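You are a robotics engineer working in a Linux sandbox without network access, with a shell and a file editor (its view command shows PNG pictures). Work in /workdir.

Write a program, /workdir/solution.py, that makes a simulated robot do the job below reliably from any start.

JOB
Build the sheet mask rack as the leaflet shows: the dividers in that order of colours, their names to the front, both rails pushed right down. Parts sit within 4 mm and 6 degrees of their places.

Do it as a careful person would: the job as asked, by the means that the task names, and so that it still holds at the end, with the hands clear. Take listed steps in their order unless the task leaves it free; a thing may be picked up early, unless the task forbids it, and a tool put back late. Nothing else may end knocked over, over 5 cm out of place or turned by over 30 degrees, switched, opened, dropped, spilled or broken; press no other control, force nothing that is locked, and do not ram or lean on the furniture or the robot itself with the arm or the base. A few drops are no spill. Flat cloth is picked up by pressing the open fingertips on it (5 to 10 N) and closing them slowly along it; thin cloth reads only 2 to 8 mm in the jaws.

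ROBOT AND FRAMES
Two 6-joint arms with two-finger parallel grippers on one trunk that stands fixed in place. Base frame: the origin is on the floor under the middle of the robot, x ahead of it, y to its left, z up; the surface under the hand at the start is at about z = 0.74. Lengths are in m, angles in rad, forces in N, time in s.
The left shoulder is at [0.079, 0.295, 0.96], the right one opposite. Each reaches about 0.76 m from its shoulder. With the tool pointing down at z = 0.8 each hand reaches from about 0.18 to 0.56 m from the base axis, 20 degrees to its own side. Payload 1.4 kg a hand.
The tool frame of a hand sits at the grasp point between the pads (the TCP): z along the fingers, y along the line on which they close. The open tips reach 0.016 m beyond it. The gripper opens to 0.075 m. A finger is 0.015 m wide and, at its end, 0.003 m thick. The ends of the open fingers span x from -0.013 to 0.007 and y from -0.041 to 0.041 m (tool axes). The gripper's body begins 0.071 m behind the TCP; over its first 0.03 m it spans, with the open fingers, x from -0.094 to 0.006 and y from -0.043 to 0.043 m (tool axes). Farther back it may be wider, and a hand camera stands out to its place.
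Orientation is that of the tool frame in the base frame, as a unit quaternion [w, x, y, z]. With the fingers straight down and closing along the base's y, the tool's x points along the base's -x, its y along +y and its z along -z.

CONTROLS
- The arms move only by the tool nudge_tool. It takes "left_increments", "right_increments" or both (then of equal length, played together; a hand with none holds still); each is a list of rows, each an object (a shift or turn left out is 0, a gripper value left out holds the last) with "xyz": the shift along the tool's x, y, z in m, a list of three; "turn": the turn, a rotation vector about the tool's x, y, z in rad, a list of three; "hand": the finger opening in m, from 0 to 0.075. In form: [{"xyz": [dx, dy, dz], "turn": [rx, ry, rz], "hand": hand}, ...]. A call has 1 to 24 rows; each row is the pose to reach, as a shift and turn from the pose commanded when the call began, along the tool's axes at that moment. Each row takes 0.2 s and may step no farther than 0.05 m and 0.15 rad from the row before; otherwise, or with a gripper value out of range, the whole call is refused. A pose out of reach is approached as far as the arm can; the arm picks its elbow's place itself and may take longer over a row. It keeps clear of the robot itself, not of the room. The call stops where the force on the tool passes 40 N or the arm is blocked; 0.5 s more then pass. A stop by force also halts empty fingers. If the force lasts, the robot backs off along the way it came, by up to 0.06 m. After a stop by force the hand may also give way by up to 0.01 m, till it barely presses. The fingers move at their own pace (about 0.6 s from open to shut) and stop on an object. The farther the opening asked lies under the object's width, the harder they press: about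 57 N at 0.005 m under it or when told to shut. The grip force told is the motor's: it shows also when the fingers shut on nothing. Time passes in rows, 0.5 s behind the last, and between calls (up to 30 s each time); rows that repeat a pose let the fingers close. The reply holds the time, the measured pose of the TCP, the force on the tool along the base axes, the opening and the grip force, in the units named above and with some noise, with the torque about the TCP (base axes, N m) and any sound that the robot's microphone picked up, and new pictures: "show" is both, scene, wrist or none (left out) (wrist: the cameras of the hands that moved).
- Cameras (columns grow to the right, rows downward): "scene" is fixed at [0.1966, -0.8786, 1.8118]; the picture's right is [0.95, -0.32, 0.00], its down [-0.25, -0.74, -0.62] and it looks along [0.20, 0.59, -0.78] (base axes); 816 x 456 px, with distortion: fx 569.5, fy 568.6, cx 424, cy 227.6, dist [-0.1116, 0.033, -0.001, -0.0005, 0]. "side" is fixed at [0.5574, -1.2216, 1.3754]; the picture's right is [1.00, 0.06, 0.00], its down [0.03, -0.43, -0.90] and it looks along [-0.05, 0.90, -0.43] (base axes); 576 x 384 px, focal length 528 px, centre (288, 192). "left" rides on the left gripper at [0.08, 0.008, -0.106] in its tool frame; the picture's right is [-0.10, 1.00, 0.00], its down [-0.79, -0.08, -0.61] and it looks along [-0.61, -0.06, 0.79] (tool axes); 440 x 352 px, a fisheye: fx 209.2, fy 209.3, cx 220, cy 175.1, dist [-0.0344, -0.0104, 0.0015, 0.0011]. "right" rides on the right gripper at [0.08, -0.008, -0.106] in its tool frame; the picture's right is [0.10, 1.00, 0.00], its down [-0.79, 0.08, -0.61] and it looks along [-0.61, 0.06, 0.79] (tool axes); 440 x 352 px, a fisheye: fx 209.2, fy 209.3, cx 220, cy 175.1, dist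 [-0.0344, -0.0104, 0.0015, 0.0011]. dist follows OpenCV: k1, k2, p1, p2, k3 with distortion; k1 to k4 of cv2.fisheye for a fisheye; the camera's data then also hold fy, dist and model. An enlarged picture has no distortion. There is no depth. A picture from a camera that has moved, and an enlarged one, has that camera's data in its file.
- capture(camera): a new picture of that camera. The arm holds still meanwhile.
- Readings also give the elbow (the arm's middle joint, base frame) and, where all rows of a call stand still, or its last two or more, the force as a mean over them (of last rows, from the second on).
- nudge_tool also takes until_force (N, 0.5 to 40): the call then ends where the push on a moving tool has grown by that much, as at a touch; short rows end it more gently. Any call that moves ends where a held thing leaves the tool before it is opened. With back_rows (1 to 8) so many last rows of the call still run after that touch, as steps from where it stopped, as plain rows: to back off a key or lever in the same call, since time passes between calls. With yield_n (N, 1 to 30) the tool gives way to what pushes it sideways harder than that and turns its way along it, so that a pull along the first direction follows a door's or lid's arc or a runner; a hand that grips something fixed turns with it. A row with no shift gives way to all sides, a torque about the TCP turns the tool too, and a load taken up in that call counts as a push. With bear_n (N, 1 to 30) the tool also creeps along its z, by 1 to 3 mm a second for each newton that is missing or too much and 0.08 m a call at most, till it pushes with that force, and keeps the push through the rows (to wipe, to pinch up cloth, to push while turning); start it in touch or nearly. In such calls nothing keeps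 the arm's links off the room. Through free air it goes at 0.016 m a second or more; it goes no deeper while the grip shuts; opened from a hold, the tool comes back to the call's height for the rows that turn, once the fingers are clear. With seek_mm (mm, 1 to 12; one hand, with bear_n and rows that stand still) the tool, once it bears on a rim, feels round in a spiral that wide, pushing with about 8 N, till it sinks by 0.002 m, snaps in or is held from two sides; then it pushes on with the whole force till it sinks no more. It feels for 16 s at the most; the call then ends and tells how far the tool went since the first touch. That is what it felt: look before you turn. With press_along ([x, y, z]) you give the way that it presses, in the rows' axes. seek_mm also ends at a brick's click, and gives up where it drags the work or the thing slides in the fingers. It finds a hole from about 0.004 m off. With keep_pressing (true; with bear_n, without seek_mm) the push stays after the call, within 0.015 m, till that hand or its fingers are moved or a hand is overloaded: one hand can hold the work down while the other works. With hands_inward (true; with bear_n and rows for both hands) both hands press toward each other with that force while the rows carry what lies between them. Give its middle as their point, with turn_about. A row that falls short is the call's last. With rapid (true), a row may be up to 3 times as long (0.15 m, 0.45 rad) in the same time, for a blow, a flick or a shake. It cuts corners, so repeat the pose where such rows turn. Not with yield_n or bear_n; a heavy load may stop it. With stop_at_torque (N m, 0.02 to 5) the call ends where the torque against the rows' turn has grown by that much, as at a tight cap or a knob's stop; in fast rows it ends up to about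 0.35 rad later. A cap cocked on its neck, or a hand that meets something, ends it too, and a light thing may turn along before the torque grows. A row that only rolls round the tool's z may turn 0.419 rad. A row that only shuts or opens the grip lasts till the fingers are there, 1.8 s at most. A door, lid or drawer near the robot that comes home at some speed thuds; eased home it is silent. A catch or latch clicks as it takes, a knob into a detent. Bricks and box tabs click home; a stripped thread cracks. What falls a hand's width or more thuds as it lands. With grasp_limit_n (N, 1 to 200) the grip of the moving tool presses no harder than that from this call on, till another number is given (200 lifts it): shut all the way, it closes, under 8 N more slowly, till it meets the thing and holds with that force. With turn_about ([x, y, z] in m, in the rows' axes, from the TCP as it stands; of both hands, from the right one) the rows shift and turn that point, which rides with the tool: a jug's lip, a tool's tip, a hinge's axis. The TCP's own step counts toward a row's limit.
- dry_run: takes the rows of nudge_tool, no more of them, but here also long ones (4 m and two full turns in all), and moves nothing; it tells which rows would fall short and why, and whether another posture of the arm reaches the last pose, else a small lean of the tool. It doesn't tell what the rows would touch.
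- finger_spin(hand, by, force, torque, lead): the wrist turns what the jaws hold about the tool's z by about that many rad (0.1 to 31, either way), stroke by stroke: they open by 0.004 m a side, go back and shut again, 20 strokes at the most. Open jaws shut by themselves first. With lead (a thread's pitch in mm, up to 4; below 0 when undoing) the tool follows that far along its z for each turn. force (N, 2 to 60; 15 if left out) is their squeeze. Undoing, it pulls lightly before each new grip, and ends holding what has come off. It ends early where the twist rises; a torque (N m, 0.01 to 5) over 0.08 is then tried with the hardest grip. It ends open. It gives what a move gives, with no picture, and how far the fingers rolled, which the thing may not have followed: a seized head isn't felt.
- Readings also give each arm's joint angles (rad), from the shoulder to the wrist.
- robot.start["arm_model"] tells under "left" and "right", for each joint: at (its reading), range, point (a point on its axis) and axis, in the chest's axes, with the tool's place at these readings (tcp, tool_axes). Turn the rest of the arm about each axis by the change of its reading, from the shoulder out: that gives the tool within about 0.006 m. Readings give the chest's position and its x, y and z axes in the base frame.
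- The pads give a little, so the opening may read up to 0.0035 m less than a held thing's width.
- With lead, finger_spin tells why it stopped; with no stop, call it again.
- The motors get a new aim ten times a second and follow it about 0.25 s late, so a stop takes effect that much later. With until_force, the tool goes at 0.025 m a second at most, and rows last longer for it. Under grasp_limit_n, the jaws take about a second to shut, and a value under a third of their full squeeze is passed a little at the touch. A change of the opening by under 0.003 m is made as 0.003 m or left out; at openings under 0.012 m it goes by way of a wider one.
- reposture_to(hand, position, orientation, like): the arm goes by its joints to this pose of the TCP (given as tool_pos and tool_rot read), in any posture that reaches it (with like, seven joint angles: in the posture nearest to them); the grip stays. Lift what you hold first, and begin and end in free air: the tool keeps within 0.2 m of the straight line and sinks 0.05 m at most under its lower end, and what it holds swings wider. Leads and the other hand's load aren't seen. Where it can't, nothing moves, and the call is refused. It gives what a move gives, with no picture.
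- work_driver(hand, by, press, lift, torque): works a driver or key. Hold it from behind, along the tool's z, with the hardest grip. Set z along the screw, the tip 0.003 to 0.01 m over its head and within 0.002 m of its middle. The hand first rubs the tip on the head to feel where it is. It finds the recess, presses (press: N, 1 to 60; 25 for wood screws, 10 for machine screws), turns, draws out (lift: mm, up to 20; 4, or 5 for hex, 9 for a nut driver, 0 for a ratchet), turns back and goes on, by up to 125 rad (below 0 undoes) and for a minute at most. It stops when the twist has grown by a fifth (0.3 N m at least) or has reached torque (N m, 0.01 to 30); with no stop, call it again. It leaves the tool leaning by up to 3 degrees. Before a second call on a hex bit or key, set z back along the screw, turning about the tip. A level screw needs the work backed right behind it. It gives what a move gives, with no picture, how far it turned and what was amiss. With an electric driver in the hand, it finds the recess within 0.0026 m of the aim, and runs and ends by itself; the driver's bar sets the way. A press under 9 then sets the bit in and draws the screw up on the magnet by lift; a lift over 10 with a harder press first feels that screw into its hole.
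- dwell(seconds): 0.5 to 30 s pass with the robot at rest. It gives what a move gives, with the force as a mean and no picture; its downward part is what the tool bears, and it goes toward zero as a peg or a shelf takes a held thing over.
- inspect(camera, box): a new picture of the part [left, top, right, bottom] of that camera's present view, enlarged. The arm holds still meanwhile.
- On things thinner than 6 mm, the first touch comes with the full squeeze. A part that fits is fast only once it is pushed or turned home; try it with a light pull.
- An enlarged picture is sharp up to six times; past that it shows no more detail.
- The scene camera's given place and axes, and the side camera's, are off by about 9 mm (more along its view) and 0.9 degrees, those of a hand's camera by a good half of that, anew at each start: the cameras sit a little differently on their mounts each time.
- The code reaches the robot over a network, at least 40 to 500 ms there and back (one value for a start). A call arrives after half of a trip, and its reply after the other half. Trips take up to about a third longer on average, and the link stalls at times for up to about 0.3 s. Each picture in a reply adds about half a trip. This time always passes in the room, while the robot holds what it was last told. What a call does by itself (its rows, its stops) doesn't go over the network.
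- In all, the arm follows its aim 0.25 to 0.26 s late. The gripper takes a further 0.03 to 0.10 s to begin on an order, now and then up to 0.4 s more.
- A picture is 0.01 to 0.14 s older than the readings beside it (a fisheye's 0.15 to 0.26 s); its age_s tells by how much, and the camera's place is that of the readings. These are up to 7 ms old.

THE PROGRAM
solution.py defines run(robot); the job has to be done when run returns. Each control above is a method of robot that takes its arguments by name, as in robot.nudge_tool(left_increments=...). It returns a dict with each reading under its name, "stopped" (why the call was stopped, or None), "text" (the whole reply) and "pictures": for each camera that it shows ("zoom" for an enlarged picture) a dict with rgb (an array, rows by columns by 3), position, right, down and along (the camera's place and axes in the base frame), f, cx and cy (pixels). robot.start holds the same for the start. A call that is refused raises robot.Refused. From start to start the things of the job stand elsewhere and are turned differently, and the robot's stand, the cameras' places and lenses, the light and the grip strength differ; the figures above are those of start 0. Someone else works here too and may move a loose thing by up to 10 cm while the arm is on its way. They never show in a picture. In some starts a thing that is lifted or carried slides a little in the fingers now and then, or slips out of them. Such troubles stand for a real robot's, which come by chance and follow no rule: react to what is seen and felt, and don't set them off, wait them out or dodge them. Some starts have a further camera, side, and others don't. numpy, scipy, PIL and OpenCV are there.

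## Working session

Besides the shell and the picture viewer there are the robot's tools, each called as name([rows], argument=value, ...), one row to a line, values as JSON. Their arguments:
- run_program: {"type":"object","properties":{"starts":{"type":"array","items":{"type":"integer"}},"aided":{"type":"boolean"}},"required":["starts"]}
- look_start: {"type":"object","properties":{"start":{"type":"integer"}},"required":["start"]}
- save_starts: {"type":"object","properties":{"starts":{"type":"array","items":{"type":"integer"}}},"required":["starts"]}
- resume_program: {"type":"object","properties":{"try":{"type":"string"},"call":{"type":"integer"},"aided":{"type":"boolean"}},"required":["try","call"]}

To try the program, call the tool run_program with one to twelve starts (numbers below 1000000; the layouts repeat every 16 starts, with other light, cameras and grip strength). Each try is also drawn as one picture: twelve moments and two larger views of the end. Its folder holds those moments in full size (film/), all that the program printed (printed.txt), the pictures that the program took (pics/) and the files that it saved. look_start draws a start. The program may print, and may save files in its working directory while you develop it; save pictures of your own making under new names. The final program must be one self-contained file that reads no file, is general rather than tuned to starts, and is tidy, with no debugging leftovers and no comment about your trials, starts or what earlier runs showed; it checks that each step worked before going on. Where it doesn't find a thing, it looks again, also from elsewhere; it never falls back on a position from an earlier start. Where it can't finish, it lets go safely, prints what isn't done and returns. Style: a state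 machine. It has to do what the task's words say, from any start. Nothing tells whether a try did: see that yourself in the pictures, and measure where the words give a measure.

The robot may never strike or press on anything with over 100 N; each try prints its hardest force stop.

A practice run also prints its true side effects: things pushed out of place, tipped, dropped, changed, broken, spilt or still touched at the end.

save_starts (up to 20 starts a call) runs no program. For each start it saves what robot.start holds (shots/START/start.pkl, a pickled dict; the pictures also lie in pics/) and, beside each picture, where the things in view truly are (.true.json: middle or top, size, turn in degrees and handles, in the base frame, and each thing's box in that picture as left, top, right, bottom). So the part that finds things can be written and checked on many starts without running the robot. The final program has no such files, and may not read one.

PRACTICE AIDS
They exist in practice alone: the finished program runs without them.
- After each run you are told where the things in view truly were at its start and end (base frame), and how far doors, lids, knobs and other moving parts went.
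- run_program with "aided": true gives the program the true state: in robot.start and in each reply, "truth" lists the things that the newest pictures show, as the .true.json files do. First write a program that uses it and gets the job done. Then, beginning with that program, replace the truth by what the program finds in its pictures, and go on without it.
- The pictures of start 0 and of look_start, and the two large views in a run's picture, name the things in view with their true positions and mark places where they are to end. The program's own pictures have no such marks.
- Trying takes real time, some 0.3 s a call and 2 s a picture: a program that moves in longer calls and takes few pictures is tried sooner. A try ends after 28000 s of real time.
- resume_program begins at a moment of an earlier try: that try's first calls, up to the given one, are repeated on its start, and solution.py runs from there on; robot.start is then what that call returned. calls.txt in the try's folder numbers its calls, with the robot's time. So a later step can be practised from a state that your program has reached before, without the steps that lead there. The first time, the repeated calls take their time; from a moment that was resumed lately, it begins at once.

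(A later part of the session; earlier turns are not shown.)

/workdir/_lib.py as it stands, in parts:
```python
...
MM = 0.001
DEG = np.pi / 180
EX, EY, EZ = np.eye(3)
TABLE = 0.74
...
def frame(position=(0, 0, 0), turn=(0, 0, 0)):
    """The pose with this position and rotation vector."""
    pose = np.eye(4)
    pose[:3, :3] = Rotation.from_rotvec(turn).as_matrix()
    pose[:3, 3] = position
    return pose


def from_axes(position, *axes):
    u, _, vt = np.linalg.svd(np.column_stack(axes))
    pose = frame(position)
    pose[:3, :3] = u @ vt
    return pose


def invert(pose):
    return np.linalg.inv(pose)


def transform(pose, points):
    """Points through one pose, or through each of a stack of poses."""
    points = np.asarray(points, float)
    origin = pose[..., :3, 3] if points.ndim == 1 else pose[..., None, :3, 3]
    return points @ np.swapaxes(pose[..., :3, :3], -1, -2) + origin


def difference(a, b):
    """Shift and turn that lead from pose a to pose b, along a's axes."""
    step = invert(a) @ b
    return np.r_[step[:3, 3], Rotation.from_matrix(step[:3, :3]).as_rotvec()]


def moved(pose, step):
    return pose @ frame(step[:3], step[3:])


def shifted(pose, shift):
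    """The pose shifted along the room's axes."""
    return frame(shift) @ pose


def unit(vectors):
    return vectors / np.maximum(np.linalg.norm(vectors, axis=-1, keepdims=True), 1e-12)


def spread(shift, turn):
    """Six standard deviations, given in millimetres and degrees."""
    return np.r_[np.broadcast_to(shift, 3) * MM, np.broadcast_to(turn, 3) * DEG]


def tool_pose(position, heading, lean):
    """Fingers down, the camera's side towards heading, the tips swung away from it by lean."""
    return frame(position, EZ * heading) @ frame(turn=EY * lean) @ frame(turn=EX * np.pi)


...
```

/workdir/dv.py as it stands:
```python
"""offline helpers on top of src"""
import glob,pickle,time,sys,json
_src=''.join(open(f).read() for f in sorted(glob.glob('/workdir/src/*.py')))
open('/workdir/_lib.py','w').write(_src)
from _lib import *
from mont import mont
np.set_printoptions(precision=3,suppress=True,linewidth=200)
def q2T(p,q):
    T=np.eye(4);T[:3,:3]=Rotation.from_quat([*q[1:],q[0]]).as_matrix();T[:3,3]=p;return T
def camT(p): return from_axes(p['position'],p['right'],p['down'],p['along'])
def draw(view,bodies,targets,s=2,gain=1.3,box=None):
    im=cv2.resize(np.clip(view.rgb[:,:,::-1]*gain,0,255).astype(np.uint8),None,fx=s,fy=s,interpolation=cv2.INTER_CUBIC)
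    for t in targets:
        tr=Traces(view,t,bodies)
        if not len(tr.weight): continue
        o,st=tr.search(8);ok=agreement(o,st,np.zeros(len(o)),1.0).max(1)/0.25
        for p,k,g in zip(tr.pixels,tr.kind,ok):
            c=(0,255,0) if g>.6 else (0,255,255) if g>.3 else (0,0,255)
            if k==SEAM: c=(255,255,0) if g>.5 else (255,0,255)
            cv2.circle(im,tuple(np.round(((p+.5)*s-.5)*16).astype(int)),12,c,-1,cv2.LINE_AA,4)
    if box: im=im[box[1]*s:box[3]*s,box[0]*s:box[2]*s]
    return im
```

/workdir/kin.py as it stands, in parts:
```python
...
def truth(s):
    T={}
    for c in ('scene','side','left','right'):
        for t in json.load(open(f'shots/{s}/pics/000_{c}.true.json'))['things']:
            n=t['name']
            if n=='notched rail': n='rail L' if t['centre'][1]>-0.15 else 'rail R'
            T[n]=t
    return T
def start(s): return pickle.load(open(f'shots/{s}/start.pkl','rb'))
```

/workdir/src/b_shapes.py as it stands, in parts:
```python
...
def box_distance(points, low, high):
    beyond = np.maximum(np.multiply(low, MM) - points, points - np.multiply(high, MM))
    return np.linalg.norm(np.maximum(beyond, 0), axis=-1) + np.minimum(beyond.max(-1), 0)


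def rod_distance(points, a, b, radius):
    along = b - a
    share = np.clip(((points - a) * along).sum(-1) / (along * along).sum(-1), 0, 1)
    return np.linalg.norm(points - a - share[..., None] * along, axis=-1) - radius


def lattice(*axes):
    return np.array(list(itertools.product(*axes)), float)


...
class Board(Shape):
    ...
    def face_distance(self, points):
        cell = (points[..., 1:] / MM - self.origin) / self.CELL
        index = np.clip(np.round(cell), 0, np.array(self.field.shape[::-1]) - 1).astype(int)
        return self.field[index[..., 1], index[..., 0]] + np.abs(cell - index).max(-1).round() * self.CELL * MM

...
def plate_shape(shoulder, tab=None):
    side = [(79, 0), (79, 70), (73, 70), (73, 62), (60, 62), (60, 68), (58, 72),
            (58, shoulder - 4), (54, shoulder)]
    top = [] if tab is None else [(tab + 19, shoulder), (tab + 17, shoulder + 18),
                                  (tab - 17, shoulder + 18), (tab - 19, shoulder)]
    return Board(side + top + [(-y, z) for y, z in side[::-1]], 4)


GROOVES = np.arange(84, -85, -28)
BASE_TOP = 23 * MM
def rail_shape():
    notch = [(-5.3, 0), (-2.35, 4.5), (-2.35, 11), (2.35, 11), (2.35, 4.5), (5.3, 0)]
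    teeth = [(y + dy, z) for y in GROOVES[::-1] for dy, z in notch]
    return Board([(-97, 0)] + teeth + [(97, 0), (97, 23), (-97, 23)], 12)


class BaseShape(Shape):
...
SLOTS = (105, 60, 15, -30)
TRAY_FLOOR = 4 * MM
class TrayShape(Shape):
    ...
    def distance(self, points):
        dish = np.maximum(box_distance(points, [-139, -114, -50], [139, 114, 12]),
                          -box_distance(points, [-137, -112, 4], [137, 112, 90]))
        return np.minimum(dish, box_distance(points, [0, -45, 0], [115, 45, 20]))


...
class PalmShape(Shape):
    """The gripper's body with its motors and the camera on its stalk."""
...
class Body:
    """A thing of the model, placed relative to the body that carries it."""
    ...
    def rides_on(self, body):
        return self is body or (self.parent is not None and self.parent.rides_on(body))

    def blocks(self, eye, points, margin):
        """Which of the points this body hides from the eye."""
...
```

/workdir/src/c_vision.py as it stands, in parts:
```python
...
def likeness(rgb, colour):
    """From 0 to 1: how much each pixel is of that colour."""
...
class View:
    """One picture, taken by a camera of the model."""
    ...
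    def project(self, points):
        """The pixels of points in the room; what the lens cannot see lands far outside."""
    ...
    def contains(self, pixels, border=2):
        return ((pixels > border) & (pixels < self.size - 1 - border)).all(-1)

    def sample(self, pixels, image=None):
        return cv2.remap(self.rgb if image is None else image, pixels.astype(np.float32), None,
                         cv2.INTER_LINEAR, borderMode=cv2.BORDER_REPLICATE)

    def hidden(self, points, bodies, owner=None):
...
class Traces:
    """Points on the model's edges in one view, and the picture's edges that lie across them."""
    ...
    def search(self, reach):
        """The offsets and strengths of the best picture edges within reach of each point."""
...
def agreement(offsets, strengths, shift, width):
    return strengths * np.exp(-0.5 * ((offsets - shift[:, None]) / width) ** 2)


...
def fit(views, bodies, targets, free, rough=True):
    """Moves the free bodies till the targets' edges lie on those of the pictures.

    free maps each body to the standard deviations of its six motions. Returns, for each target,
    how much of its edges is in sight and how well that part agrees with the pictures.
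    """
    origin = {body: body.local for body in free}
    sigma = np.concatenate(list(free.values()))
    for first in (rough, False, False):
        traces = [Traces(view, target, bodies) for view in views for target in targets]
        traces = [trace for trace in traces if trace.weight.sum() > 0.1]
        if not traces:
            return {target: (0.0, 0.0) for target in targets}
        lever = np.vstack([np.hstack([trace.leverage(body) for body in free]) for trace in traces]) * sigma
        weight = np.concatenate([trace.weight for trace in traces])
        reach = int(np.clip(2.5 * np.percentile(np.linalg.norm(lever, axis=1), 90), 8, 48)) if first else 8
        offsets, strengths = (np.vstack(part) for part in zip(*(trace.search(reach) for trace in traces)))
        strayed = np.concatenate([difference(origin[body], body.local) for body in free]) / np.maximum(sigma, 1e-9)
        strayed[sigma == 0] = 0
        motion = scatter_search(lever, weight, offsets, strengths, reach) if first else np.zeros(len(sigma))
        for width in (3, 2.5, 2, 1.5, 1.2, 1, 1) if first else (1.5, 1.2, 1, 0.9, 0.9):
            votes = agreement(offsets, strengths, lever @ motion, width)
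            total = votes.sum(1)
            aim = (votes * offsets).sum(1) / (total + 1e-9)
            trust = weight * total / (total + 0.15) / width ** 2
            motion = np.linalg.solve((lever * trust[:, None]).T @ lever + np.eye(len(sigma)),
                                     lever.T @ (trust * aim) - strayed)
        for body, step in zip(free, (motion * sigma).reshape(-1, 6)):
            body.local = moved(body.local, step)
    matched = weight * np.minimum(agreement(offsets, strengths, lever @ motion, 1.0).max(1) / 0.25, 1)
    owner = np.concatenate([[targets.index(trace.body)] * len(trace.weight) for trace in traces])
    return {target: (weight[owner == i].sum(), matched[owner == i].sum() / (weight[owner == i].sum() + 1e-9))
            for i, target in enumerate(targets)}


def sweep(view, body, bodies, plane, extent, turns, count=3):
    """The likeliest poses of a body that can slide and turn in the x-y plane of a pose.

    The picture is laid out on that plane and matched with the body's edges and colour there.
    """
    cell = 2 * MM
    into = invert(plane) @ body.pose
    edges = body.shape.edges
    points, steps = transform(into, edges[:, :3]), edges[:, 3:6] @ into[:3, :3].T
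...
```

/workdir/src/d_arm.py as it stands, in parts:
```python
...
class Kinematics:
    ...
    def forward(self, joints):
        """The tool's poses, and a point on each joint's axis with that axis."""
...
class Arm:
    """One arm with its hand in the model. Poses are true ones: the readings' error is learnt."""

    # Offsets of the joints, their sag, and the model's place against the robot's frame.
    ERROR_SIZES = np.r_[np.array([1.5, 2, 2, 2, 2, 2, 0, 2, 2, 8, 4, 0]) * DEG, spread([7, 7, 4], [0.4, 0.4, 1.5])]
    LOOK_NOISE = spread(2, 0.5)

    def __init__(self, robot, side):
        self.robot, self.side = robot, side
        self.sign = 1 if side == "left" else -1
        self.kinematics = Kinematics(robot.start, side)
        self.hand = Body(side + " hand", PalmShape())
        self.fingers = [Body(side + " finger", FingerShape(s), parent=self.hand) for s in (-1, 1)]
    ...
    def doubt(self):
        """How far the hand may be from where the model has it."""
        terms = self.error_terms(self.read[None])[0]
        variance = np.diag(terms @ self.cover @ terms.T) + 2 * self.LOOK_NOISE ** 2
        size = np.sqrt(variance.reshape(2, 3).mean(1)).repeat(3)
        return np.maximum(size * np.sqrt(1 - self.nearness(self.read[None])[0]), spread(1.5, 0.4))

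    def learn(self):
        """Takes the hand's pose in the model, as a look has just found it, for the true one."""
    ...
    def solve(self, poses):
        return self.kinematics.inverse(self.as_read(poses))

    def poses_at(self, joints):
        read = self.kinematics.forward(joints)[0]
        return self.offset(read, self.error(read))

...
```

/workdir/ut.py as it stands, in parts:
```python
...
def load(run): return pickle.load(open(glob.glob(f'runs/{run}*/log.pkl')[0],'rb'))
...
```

```bash
cd /workdir; python3 - <<'E'
s=open('src/c_vision.py').read()
a=s.index("    matched = weight * np.minimum(agreement");b=s.index("def sweep(")
s=s[:a]+'''

def support(views, bodies, targets):
    """How much of the targets' edges is in sight, and the share of it that the pictures bear out."""
    seen = matched = 0.0
    for view, target in itertools.product(views, targets):
        trace = Traces(view, target, bodies)
        if len(trace.weight):
            best = agreement(*trace.search(5), np.zeros(len(trace.weight)), 1.0).max(1)
            seen += trace.weight.sum()
            matched += trace.weight @ np.minimum(best / 0.2, 1)
    return seen, matched / (seen + 2)


'''+s[b:]
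s=s.replace('''    free maps each body to the standard deviations of its six motions. Returns, for each target,
    how much of its edges is in sight and how well that part agrees with the pictures.
''','''    free maps each body to the standard deviations of its six motions.
''').replace("            return {target: (0.0, 0.0) for target in targets}\n","            return\n")
open('src/c_vision.py','w').write(s)
s=open('src/b_shapes.py').read()
s=s.replace("box_distance(points, [0, -45, 0], [115, 45, 20])","box_distance(points, [-38, -45, 0], [113, 45, 20])")
open('src/b_shapes.py','w').write(s)
s=open('src/d_arm.py').read()
s=s.replace("spread([7, 7, 4], [0.4, 0.4, 1.5])","spread([10, 10, 4], [0.4, 0.4, 2.5])")
open('src/d_arm.py','w').write(s)
E
cat > src/e_cell.py <<'E'


# ---------------------------------------------------------------------------- the table's model

# The leaflet's plates from the back to the front: colour, shoulder height and place of the tab.
PLATES = (("white", 135, None), ("olive", 97, -34.5), ("cucumber", 97, 0), ("blueberry", 97, 34.5),
          ("pomegranate", 85, -34.5), ("honey", 85, 0), ("aloe", 85, 34.5))
GROOVE_FLOOR = 9 * MM
RAIL_SEAT = GROOVE_FLOOR + 51 * MM
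RAIL_IN_TRAY = frame([-92 * MM, 0, TRAY_FLOOR])


class Part(Body):
    """A plate or a rail, with its place on the base."""

    def __init__(self, name, shape, colour, seat):
        super().__init__(name, shape, colour)
        self.seat = seat
        self.is_rail = colour == "wood"
        self.known = False

    def slack(self):
        """How freely it may lie where it is."""
        if isinstance(self.parent.shape, PalmShape):
            return spread([0.7, 2, 2], [1.5, 0.6, 0.6])
        if isinstance(self.parent.shape, BaseShape):
            return spread([0.3, 1, 1], [0.7, 1.5, 0.3])
        return spread([2, 2, 0], [0, 0, 1]) if self.is_rail else spread([0.4, 1.5, 0], [0, 2, 0.4])


class Cell:
    """What is where, and the looking that keeps it so."""

    def __init__(self, robot):
        self.robot = robot
        self.arms = {side: Arm(robot, side) for side in ("right", "left")}
        self.base = Body("base", BaseShape(), "wood", local=frame([0.43, -0.13, TABLE]))
        self.trays = {side: Body(side + " tray", TrayShape(), "grey", local=frame([0.42, y, TABLE]))
                      for side, y in (("right", -0.40), ("left", 0.16))}
        self.stands = []
        self.plates = [Part("back plate" if tab is None else colour + " divider", plate_shape(shoulder, tab), colour,
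                            frame([x * MM, 0, GROOVE_FLOOR])) for x, (colour, shoulder, tab) in zip(GROOVES, PLATES)]
        self.rails = {side: Part(side + " rail", rail_shape(), "wood", frame([0, y * MM, RAIL_SEAT], EZ * np.pi / 2))
                      for side, y in (("left", 66.5), ("right", -66.5))}
        self.parts = self.plates + list(self.rails.values())

    def other(self, arm):
        return self.arms["left" if arm.side == "right" else "right"]

    def bodies(self):
        hands = [body for arm in self.arms.values() for body in (arm.hand, *arm.fingers)]
        return hands + self.stands + [part for part in self.parts if part.known]

    def riders(self, stand):
        return [part for part in self.parts if part.known and part.parent is stand]

    def view(self, arm, points=None):
        """A new picture from the arm's camera, enlarged round the points if there are any."""
        if points is None:
            return View(self.robot.capture(camera=arm.side)["pictures"][arm.side], arm.camera)
        pixels = np.clip(View(arm.lens, arm.camera).project(points), [85, 35], [355, 270])
        half = np.clip(np.ptp(pixels, axis=0).max() / 2 + 9, 36, 120)
        middle = np.clip((pixels.min(0) + pixels.max(0)) / 2, [80 + half, 30 + half], [360 - half, 300 - half])
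        box = np.r_[middle - half, middle + half].round().astype(int).tolist()
        return View(self.robot.inspect(camera=arm.side, box=box)["pictures"]["zoom"], arm.camera)

    def calibrate(self, arm):
        """Finds the camera's true place on the hand from the open fingers in its picture."""
        mount = arm.camera.local
        view = self.view(arm, lattice([7], [-55, 55], [-30, 22]) * MM @ arm.pose[:3, :3].T + arm.pose[:3, 3])
        trials = []
        for depth in (-5 * MM, 0, 5 * MM):
            arm.camera.local = mount @ frame(EZ * depth)
            for size in (4, 2):
                fit([view], [], arm.fingers, {arm.camera: spread(size, 0)})
            trials.append((support([view], [], arm.fingers)[1], arm.camera.local))
        share, best = max(trials, key=lambda trial: trial[0])
        arm.camera.local = best if share > 0.7 else mount
        return share > 0.7

    def best_of(self, body, poses, arm, view, targets, slack):
        """Fits the body from each of the poses and keeps the best. Returns that fit's support."""
        hand, trials = arm.pose, []
        for pose in poses:
            arm.hand.local = hand
            body.local = pose if body.parent is None else invert(body.parent.pose) @ pose
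            fit([view], self.bodies(), targets, {arm.hand: arm.doubt(), body: slack})
            seen, share = support([view], self.bodies(), targets)
            trials.append((share * min(seen / 40, 1), body.local, arm.pose))
        share, body.local, arm.hand.local = max(trials, key=lambda trial: trial[0])
        return share

    def locate(self, arm, stand, pinned=False):
        """Searches the table round the stand's last place for it. Pinned, it places the hand instead."""
        before, hand = stand.local, arm.pose
        height = BASE_TOP if stand is self.base else 12 * MM
        stand.local = frame(before[:3, 3])
        turns = np.arange(-45, 46, 3) * DEG
        poses = sweep(self.view(arm), stand, self.bodies(), shifted(stand.local, EZ * height), (0.18, 0.16), turns)
        view = self.view(arm, transform(poses[0], stand.shape.surface * [1.15, 1.15, 1]))
        if stand is self.base:
            poses = [poses[0] @ frame(EX * x * MM) for x in (0, -28, 28)] + poses[1:]
        slack = spread([6, 6, 0], [0, 0, 2])
        self.best_of(stand, poses, arm, view, [stand], slack)
        share = self.best_of(stand, [stand.local], arm, view, [stand], slack)
        if share < 0.75:
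            stand.local, arm.hand.local = before, hand
            return False
        if pinned:
            arm.hand.local, stand.local = before @ invert(stand.local) @ arm.pose, before
        if stand not in self.stands:
            self.stands.append(stand)
        arm.learn()
        return True

    def take_stock(self, arm):
        """Finds out which of the missing plates stand in which slots of the arm's tray."""
        tray = self.trays[arm.side]
        view = self.view(arm, transform(tray.pose, lattice([-110, 115], [-100, 100], [0, 110]) * MM))
        plates = [plate for plate in self.plates if not plate.known]
        slots = [x for x in SLOTS if all(abs(part.local[0, 3] - x * MM) > 0.02 for part in self.riders(tray))]
        scores, places = np.zeros((len(plates), len(slots))), {}
        for (i, plate), (j, x) in itertools.product(enumerate(plates), enumerate(slots)):
            plate.parent, plate.local = tray, frame([x * MM, 0, TRAY_FLOOR])
            if self.colour_share([view], plate, 68 * MM) > 0.25:
                fit([view], self.bodies(), [plate], {plate: spread([1, 3, 1], [0, 2, 0.5])})
                scores[i, j] = self.colour_share([view], plate, 68 * MM) * support([view], self.bodies(), [plate])[1]
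                places[i, j] = frame([x * MM, plate.local[1, 3], TRAY_FLOOR])
        for i, j in zip(*linear_sum_assignment(scores, maximize=True)):
            if scores[i, j] > 0.25:
                plates[i].local, plates[i].known = places[i, j], True
        rail = self.rails[arm.side]
        if not rail.known:
            rail.parent, rail.local, rail.known = tray, RAIL_IN_TRAY, True
        fit([view], self.bodies(), self.riders(tray), {part: part.slack() for part in self.riders(tray)})
        self.settle([arm], [view], tray)
        for part in self.riders(tray):
            part.known = support([view], self.bodies(), [part])[1] > 0.55

    def colour_share(self, views, part, above=0.0):
        """How much of the part's face, above a height and where it is in sight, has its colour."""
        values = [0.0]
        for view in views:
            side = np.sign(transform(invert(part.pose), view.camera.pose[:3, 3])[0]) * part.shape.high[0]
            points = transform(part.pose, part.shape.face[part.shape.face[:, 2] > above] + EX * side)
            pixels = view.project(points)
            pixels = pixels[view.contains(pixels) & ~view.hidden(points, self.bodies(), part)]
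            if len(pixels):
                values += list(likeness(view.sample(pixels[None]), part.colour)[0])
        return float(np.mean(values))

    def settle(self, arms, views, stand):
        """The fine fit of hands, stand, its parts and what the hands hold, all at once."""
        parts = self.riders(stand) + [arm.load for arm in self.arms.values() if arm.load]
        free = {arm.hand: spread(2, 0.5) for arm in arms}
        free.update({part: part.slack() for part in parts})
        fit(views, self.bodies(), [stand] + parts, free, rough=False)

    def look(self, arms, stand, focus):
        """Brings the hands and the stand up to date. Returns the views, or None if they don't fit."""
        views = [self.view(arm, focus) for arm in arms]
        targets, before = [stand] + self.riders(stand), stand.local
        hands = [arm.pose for arm in arms]
        for arm, view in zip(arms, views):
            free = {arm.hand: arm.doubt(), stand: spread([3, 3, 0], [0, 0, 1]) * (view is views[0])}
            fit([view], self.bodies(), targets, free)
        for arm in self.arms.values():
            if arm.load:
                fit(views, self.bodies(), [arm.load], {arm.load: arm.load.slack() * [1, 3, 3, 2, 1, 1]})
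        self.settle(arms, views, stand)
        if not all(self.borne_out(view, stand) for view in views):
            stand.local = before
            for arm, hand in zip(arms, hands):
                arm.hand.local = hand
            return None
        for arm in arms:
            arm.learn()
        return views

    def borne_out(self, view, stand):
        targets = [stand] + self.riders(stand)
        seen, share = support([view], self.bodies(), targets)
        if stand is self.base:
            pose = stand.local
            for x in (-28, 28):
                stand.local = pose @ frame(EX * x * MM)
                share *= support([view], self.bodies(), targets)[1] < share + 0.03
            stand.local = pose
        return seen > 40 and share > 0.65
E
cat > src/f_planner.py <<'E'


# ---------------------------------------------------------------------------------- planning

PLATFORM = ([-300, -600, 0], [150, 600, 925])
FAR = 50 * MM


def clearance(cell, arm, poses, opening=None, loaded=True, ignore=()):
    """For each pose of the hand, the gap between the arm with its load and all else, up to FAR."""
    poses, gaps = np.array(poses), []
    width = arm.width if opening is None else opening
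    movers = [(arm.hand.shape, np.eye(4))] + [(f.shape, frame(EY * f.shape.side * width / 2)) for f in arm.fingers]
    if arm.load and loaded:
        movers.append((arm.load.shape, arm.load.local))
    others = [body for body in cell.bodies() if not body.rides_on(arm.hand) and body not in ignore]
    cloud = np.vstack([transform(body.pose, body.shape.surface) for body in others])
    solids = [body for body in others if not isinstance(body.shape, Board)]
    other = cell.other(arm)
    rods = [] if other.hand in ignore else [(a[0], b[0], radius) for a, b, radius in other.rods(other.pose[None])]

    def room(points):
        """The distance from points to the table, the robot's platform and the other arm."""
        return np.minimum.reduce([points[..., 2] - TABLE, box_distance(points, *PLATFORM)]
                                 + [rod_distance(points, *rod) for rod in rods])

    for shape, local in movers:
        placed = poses @ local
        inner = transform(invert(placed), cloud)
        near = ((inner > shape.low - FAR) & (inner < shape.high + FAR)).all(-1)
        distances = np.full(near.shape, FAR)
        distances[near] = shape.distance(inner[near])
        points = transform(placed, shape.surface[::3] if isinstance(shape, Board) else shape.surface)
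        gaps += [distances.min(1), room(points).min(1)]
        for body in solids:
            inner = transform(invert(body.pose), points)
            near = ((inner > body.shape.low - FAR) & (inner < body.shape.high + FAR)).all(-1)
            distances = np.full(near.shape, FAR)
            distances[near] = body.shape.distance(inner[near])
            gaps.append(distances.min(1))
    for a, b, radius in arm.rods(poses):
        gaps.append(rod_distance(cloud[::2], a[:, None], b[:, None], radius).min(1))
        gaps.append(room(np.linspace(a, b, 4)).min(0) - radius)
    return np.minimum.reduce(gaps)


def line(a, b, spacing=15 * MM):
    step = difference(a, b)
    count = max(1, int(np.ceil(np.linalg.norm(step * [1, 1, 1, 0.2, 0.2, 0.2]) / spacing)))
    return np.array([moved(a, step * (k + 1) / count) for k in range(count)])


def swing(arm, a, b, spacing=20 * MM):
    """The poses from a to b when all joints turn evenly."""
    (start, end), _ = arm.solve([a, b])
    probe = arm.kinematics.forward(np.linspace(start, end, 9))[0]
    length = sum(np.linalg.norm(difference(p, q) * [1, 1, 1, 0.2, 0.2, 0.2]) for p, q in zip(probe, probe[1:]))
    return np.concatenate([arm.poses_at(np.linspace(start, end, int(length / spacing) + 2)[1:-1]).reshape(-1, 4, 4), [b]]) \
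        if length > spacing else np.array([b])


def route(cell, arm, goal):
    """A way to the goal that keeps well clear of everything: straight out, a swing, straight in."""
    def price(poses):
        gaps = clearance(cell, arm, poses)
        blocked = (gaps < 1 * MM) | (arm.solve(poses)[1] < 2 * MM)
        return len(poses) + (30 * (1 - np.minimum(gaps / FAR, 1)) ** 3).sum() + 1e4 * blocked.any(), gaps[-1]

    def ways_out(pose):
        inward = unit(np.r_[arm.kinematics.column - pose[:2, 3], 0])
        sideways = np.cross(pose[:3, 1], EZ)
        gap = clearance(cell, arm, [pose])[0]
        ways = [(0.0, gap, np.array([pose]))]
        if gap < 0.9 * FAR:
            shifts = lattice([0, 0.03, 0.07, 0.12], [0, 0.05, 0.11], [-0.17, -0.08, 0, 0.08, 0.17]) @ [EZ, inward, sideways]
            ends = [shifted(pose, shift) for shift in shifts if shift.any()]
            for end, reach in zip(ends, arm.solve(ends)[1]):
                if reach > 4 * MM:
                    poses = line(pose, end)
                    ways.append((*price(poses), np.concatenate([[pose], poses])))
        ranked = sorted(ways, key=lambda way: way[0] + 2500 * (FAR - way[1]) - 300 * way[2][-1][2, 3])
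        return ways[:1] + [way for way in ranked[:4] if way is not ways[0]]

    direct = swing(arm, arm.pose, goal)
    options = [(price(direct)[0], direct)]
    if options[0][0] > 2 * len(direct):
        for (leave, _, out), (enter, _, back) in itertools.product(ways_out(arm.pose), ways_out(goal)):
            if leave + enter < min(cost for cost, _ in options):
                middle = swing(arm, out[-1], back[-1])
                options.append((leave + enter + price(middle)[0], np.concatenate([out[1:], middle, back[-2::-1]])))
    cost, poses = min(options, key=lambda option: option[0])
    return poses if cost < 1e4 else None


def vantage(cell, arm, points, normal):
    """Poses from which the arm's camera sees the points on a face at a slant, the best first."""
    middle, mount = points.mean(0), invert(arm.camera.local)
    bearing = np.arctan2(normal[1], normal[0])
    poses, merits = [], []
    for turn, rise, distance, roll in lattice(range(-75, 76, 15), (28, 40, 52, 64), (0.25, 0.3, 0.36, 0.45), range(0, 360, 30)):
        eye = frame(middle, EZ * (bearing + turn * DEG)) @ frame(turn=-EY * rise * DEG) @ frame(EX * distance)
        poses.append(eye @ from_axes([0, 0, 0], EY, -EZ, -EX) @ frame(turn=EZ * roll * DEG) @ frame(turn=-EX * 22 * DEG) @ mount)
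        merits.append(-((abs(turn) - 20) / 45) ** 2 - ((rise - 36) / 25) ** 2 - 4 * distance)
    poses, merits = np.array(poses), np.array(merits)
    joints, reach = arm.solve(poses)
    merits -= 0.15 * np.abs(joints - arm.solve([arm.pose])[0]).max(1)
    order = [i for i in np.argsort(-merits) if reach[i] > 20 * MM][:150]
    if not order:
        return []
    clear = [i for i, gap in zip(order, clearance(cell, arm, poses[order])) if gap > 35 * MM][:25]
    others = [body for body in cell.bodies() if not body.rides_on(arm.hand)]
    for i in clear:
        eye = (poses[i] @ arm.camera.local)[:3, 3]
        merits[i] -= 4 * np.mean(np.any([body.blocks(eye, points, 0.0) for body in others], axis=0))
    return [poses[i] for i in sorted(clear, key=lambda i: -merits[i])]


def grips_for(part):
    """Places of the hand in the part's frame, and how good a hold each gives."""
    if part.is_rail:
        places = lattice(np.arange(-70, 71, 28)[:, None].__add__([-3, 0, 3]).ravel(), [12.5, 14.5], range(-40, 41, 10), [-90, 90])
        poses = np.array([tool_pose([0, y * MM, z * MM], heading * DEG, lean * DEG) @ frame(EZ * -16 * MM)
                          for y, z, lean, heading in places])
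        return poses, -(places[:, 0] / 70) ** 2 - 0.15 * (places[:, 1] - 12.5)
    places = lattice(range(-45, 46, 15), np.arange(46, 125, 10), range(-75, 31, 15), [-90, 90])
    poses = np.array([tool_pose([0, y * MM, z * MM], heading * DEG, lean * DEG) for y, z, lean, heading in places])
    slide = np.arange(0, 60) * MM
    pad = transform(poses, [0, 0, 8 * MM])[:, None]
    hold = np.minimum(*((part.shape.face_distance(pad + slide[:, None] * way) < -3 * MM).cumprod(1).sum(1)
                        for way in (EZ, -poses[:, None, :3, 2])))
    palm = transform(invert(poses), part.shape.surface)
    free = PalmShape().distance(palm).min(1) > 10 * MM
    merits = np.minimum(hold, 42) / 25 - (places[:, 0] / 70) ** 2 - 0.5 * ((places[:, 2] + 25) / 50) ** 2
    keep = free & (hold >= 18)
    return poses[keep], merits[keep]


BACK_OFF = frame(EZ * -45 * MM)
ENOUGH_REACH = 12 * MM


def reach_at(arm, poses):
    """The reach that is left at each grasp, just above it, and backed off from it."""
    return np.minimum.reduce([arm.solve(p)[1] for p in (poses, shifted(poses, EZ * 30 * MM), poses @ BACK_OFF)])


def rate(cell, arm, part, poses, opening):
    """How well the hand can take or leave the part at each pose; minus infinity where it can't."""
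    reach = reach_at(arm, poses)
    merits = np.full(len(poses), -np.inf)
    able = reach > ENOUGH_REACH
    if able.any():
        other = cell.other(arm)
        ignore = [part, other.hand, *other.fingers]
        gap = np.minimum(*(clearance(cell, arm, poses[able] @ step, opening, False, ignore) for step in (np.eye(4), BACK_OFF)))
        merits[able] = np.where(gap > 1.5 * MM, 0, -np.inf) - 1.5 * (1 - np.minimum(gap / (9 * MM), 1)) ** 2 \
            - 1.5 * (1 - np.minimum(reach[able] / (50 * MM), 1)) ** 2
    return merits
E
cat > t10.py <<'E'
from dv import *
import kin
class FakeRobot:
    def __init__(s,n): s.start=kin.start(n)
def setup(n):
    c=Cell(FakeRobot(n));T=kin.truth(n)
    def pl(t,z): return frame([*t['centre'][:2],z],EZ*np.radians(t['yaw']+90))
    c.base.local=pl(T['grooved base'],TABLE);c.stands=[c.base,*c.trays.values()]
    for sd,k,x in (('left','olive divider',60),('right','aloe divider',15)):
        c.trays[sd].local=pl(T[k],TABLE)@frame(EX*-x*MM);r=c.rails[sd];r.parent=c.trays[sd];r.local=RAIL_IN_TRAY;r.known=True
    for p,(sd,x) in zip(c.plates,(('right',105),('left',60),('right',60),('left',15),('right',-30),('left',105),('right',15))):
        p.parent=c.trays[sd];p.local=frame([x*MM,0,TRAY_FLOOR]);p.known=True
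    return c
def desc(g):
    return 'y%+.0f z%.0f h%+d l%+.0f'%(g[1,3]*1e3,g[2,3]*1e3,np.sign(g[1,0]),np.degrees(np.arcsin(-g[2,0])))
if __name__=='__main__':
  for n in map(int,sys.argv[1:]):
    c=setup(n);t=time.time();print('start',n)
    for p in c.parts:
        G,q=grips_for(p);A=c.arms[p.parent.name.split()[0]];R=c.arms['right']
        pick=rate(c,A,p,p.pose@G,0.026 if not p.is_rail else .032)
        seats=[p.seat] if not p.is_rail else [shifted(p.seat,EZ*.007)@frame(turn=EZ*a) for a in (0,np.pi)]
        put={a.side:np.max([rate(c,a,p,c.base.pose@s@G,0.011 if not p.is_rail else .018) for s in seats],0) for a in {A,R}}
        f=lambda m:'%.2f %s'%(m.max(),desc(G[m.argmax()])) if np.isfinite(m.max()) else '-'
        print('  %-6s'%p.name[:6],len(G),'direct',f(q+pick+put[A.side]),'| pick',f(q+pick),'(%.0f)'%(reach_at(A,p.pose@G).max()*1e3),'| putR',f(q+put['right']),'(%.0f)'%(reach_at(R,c.base.pose@seats[0]@G).max()*1e3))
        p.parent=c.base;p.local=p.seat
    print(time.time()-t)
E
python3 t10.py 0 6 12 1
```

```text
start 0
  back p 350 direct 0.28 y+0 z86 h+1 l-0 | pick 1.41 y+0 z96 h-1 l-15 (29) | putR 1.62 y-15 z96 h+1 l-30 (52)
  olive  252 direct - | pick 1.42 y+30 z56 h-1 l-45 (100) | putR 0.06 y-30 z96 h+1 l-0 (79)
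  cucumb 248 direct 1.55 y+0 z76 h-1 l-0 | pick 1.66 y+0 z76 h-1 l-15 (82) | putR 1.55 y+0 z76 h-1 l-0 (107)
  bluebe 251 direct -0.57 y+45 z66 h+1 l+30 | pick 1.59 y+0 z56 h+1 l-15 (133) | putR 1.14 y+45 z76 h-1 l-0 (131)
  pomegr 228 direct 1.26 y-30 z66 h+1 l-0 | pick 1.49 y-30 z56 h+1 l-30 (164) | putR 1.26 y-30 z66 h+1 l-0 (154)
  honey  220 direct 0.52 y+0 z66 h+1 l+30 | pick 1.64 y+0 z56 h-1 l-15 (57) | putR 1.55 y+0 z66 h-1 l-0 (179)
  aloe d 230 direct 1.48 y+30 z66 h-1 l-15 | pick 1.66 y+0 z46 h+1 l-15 (129) | putR 1.48 y+30 z66 h-1 l-15 (203)
  left r 648 direct -1.40 y+47 z28 h+1 l+30 | pick -0.02 y-3 z26 h-1 l-30 (213) | putR -1.10 y-44 z28 h-1 l+20 (209)
  right  648 direct -1.89 y+72 z28 h+1 l+20 | pick -0.02 y-3 z26 h-1 l-30 (212) | putR -1.89 y-72 z28 h-1 l+20 (210)
6.88634729385376
start 6
  back p 350 direct - | pick - (-28) | putR - (4)
  olive  252 direct - | pick 1.06 y+0 z56 h-1 l-0 (30) | putR 0.16 y-45 z46 h+1 l-30 (32)
  cucumb 248 direct 0.38 y+0 z86 h+1 l-0 | pick 1.38 y+0 z66 h-1 l-0 (34) | putR 0.78 y+0 z96 h+1 l-15 (62)
  bluebe 251 direct - | pick 1.65 y+0 z56 h+1 l-15 (74) | putR 0.94 y-30 z66 h+1 l-15 (89)
  pomegr 228 direct 1.26 y-30 z66 h+1 l-0 | pick 1.49 y-30 z56 h+1 l-30 (125) | putR 1.26 y-30 z66 h+1 l-0 (114)
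  honey  220 direct - | pick - (-14) | putR 1.55 y+0 z66 h-1 l-0 (134)
  aloe d 230 direct 1.37 y+30 z66 h-1 l-15 | pick 1.66 y+0 z46 h+1 l-15 (83) | putR 1.37 y+30 z66 h-1 l-15 (161)
  left r 648 direct -1.40 y+47 z28 h+1 l+30 | pick -0.02 y-3 z26 h-1 l-30 (177) | putR -1.10 y-44 z28 h-1 l+20 (179)
  right  648 direct -2.10 y-72 z28 h-1 l+20 | pick -0.02 y-3 z26 h-1 l-30 (179) | putR -1.89 y+72 z28 h+1 l+20 (206)
5.556273460388184
start 12
  back p 350 direct - | pick - (9) | putR - (-22)
  olive  252 direct - | pick 1.42 y+30 z56 h-1 l-45 (94) | putR -0.43 y-45 z46 h+1 l-30 (29)
  cucumb 248 direct 1.11 y+0 z66 h-1 l-0 | pick 1.64 y+0 z66 h-1 l-15 (55) | putR 1.41 y+0 z76 h-1 l-0 (55)
  bluebe 251 direct - | pick 1.55 y+0 z46 h+1 l-0 (120) | putR 1.28 y+30 z76 h-1 l-15 (83)
  pomegr 228 direct 1.26 y-30 z66 h+1 l-0 | pick 1.37 y-30 z56 h+1 l-0 (139) | putR 1.26 y-30 z66 h+1 l-0 (113)
  honey  220 direct -0.36 y+45 z56 h+1 l+30 | pick 1.63 y+15 z46 h-1 l-30 (53) | putR 1.55 y+0 z66 h-1 l-0 (137)
  aloe d 230 direct 1.48 y+30 z66 h-1 l-15 | pick 1.55 y+0 z46 h+1 l-0 (98) | putR 1.48 y+30 z66 h-1 l-15 (158)
  left r 648 direct - | pick -0.02 y-16 z28 h+1 l-20 (213) | putR -1.10 y+44 z28 h+1 l+20 (202)
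  right  648 direct -1.89 y+72 z28 h+1 l+20 | pick -0.02 y-3 z26 h-1 l-30 (202) | putR -1.89 y-72 z28 h-1 l+20 (205)
6.452260971069336
start 1
  back p 350 direct 1.16 y+0 z86 h-1 l-0 | pick 1.66 y+0 z96 h-1 l-15 (84) | putR 1.64 y+0 z96 h+1 l-15 (111)
  olive  252 direct - | pick 1.20 y+15 z66 h+1 l-0 (142) | putR 0.36 y-45 z46 h+1 l-30 (133)
  cucumb 248 direct 1.30 y+0 z76 h-1 l-15 | pick 1.64 y+0 z76 h-1 l-15 (115) | putR 1.55 y+0 z76 h-1 l-0 (163)
  bluebe 251 direct - | pick 1.55 y+0 z46 h+1 l-0 (177) | putR 1.29 y+30 z76 h-1 l-15 (189)
  pomegr 228 direct 1.16 y-30 z66 h+1 l-15 | pick 1.48 y-30 z56 h+1 l-15 (197) | putR 1.16 y-30 z66 h+1 l-15 (208)
  honey  220 direct 0.55 y+0 z66 h+1 l+30 | pick 1.32 y+0 z56 h+1 l+15 (103) | putR 1.55 y+0 z66 h-1 l-0 (211)
  aloe d 230 direct 1.48 y+30 z66 h-1 l-15 | pick 1.65 y+0 z46 h+1 l-15 (158) | putR 1.48 y+30 z66 h-1 l-15 (211)
  left r 648 direct -1.39 y+44 z28 h+1 l+20 | pick -0.02 y-14 z28 h+1 l-10 (214) | putR -1.10 y-44 z28 h-1 l+20 (212)
  right  648 direct -1.89 y+72 z28 h+1 l+20 | pick -0.02 y-16 z28 h+1 l-20 (212) | putR -1.89 y-72 z28 h-1 l+20 (206)
5.54475474357605
```

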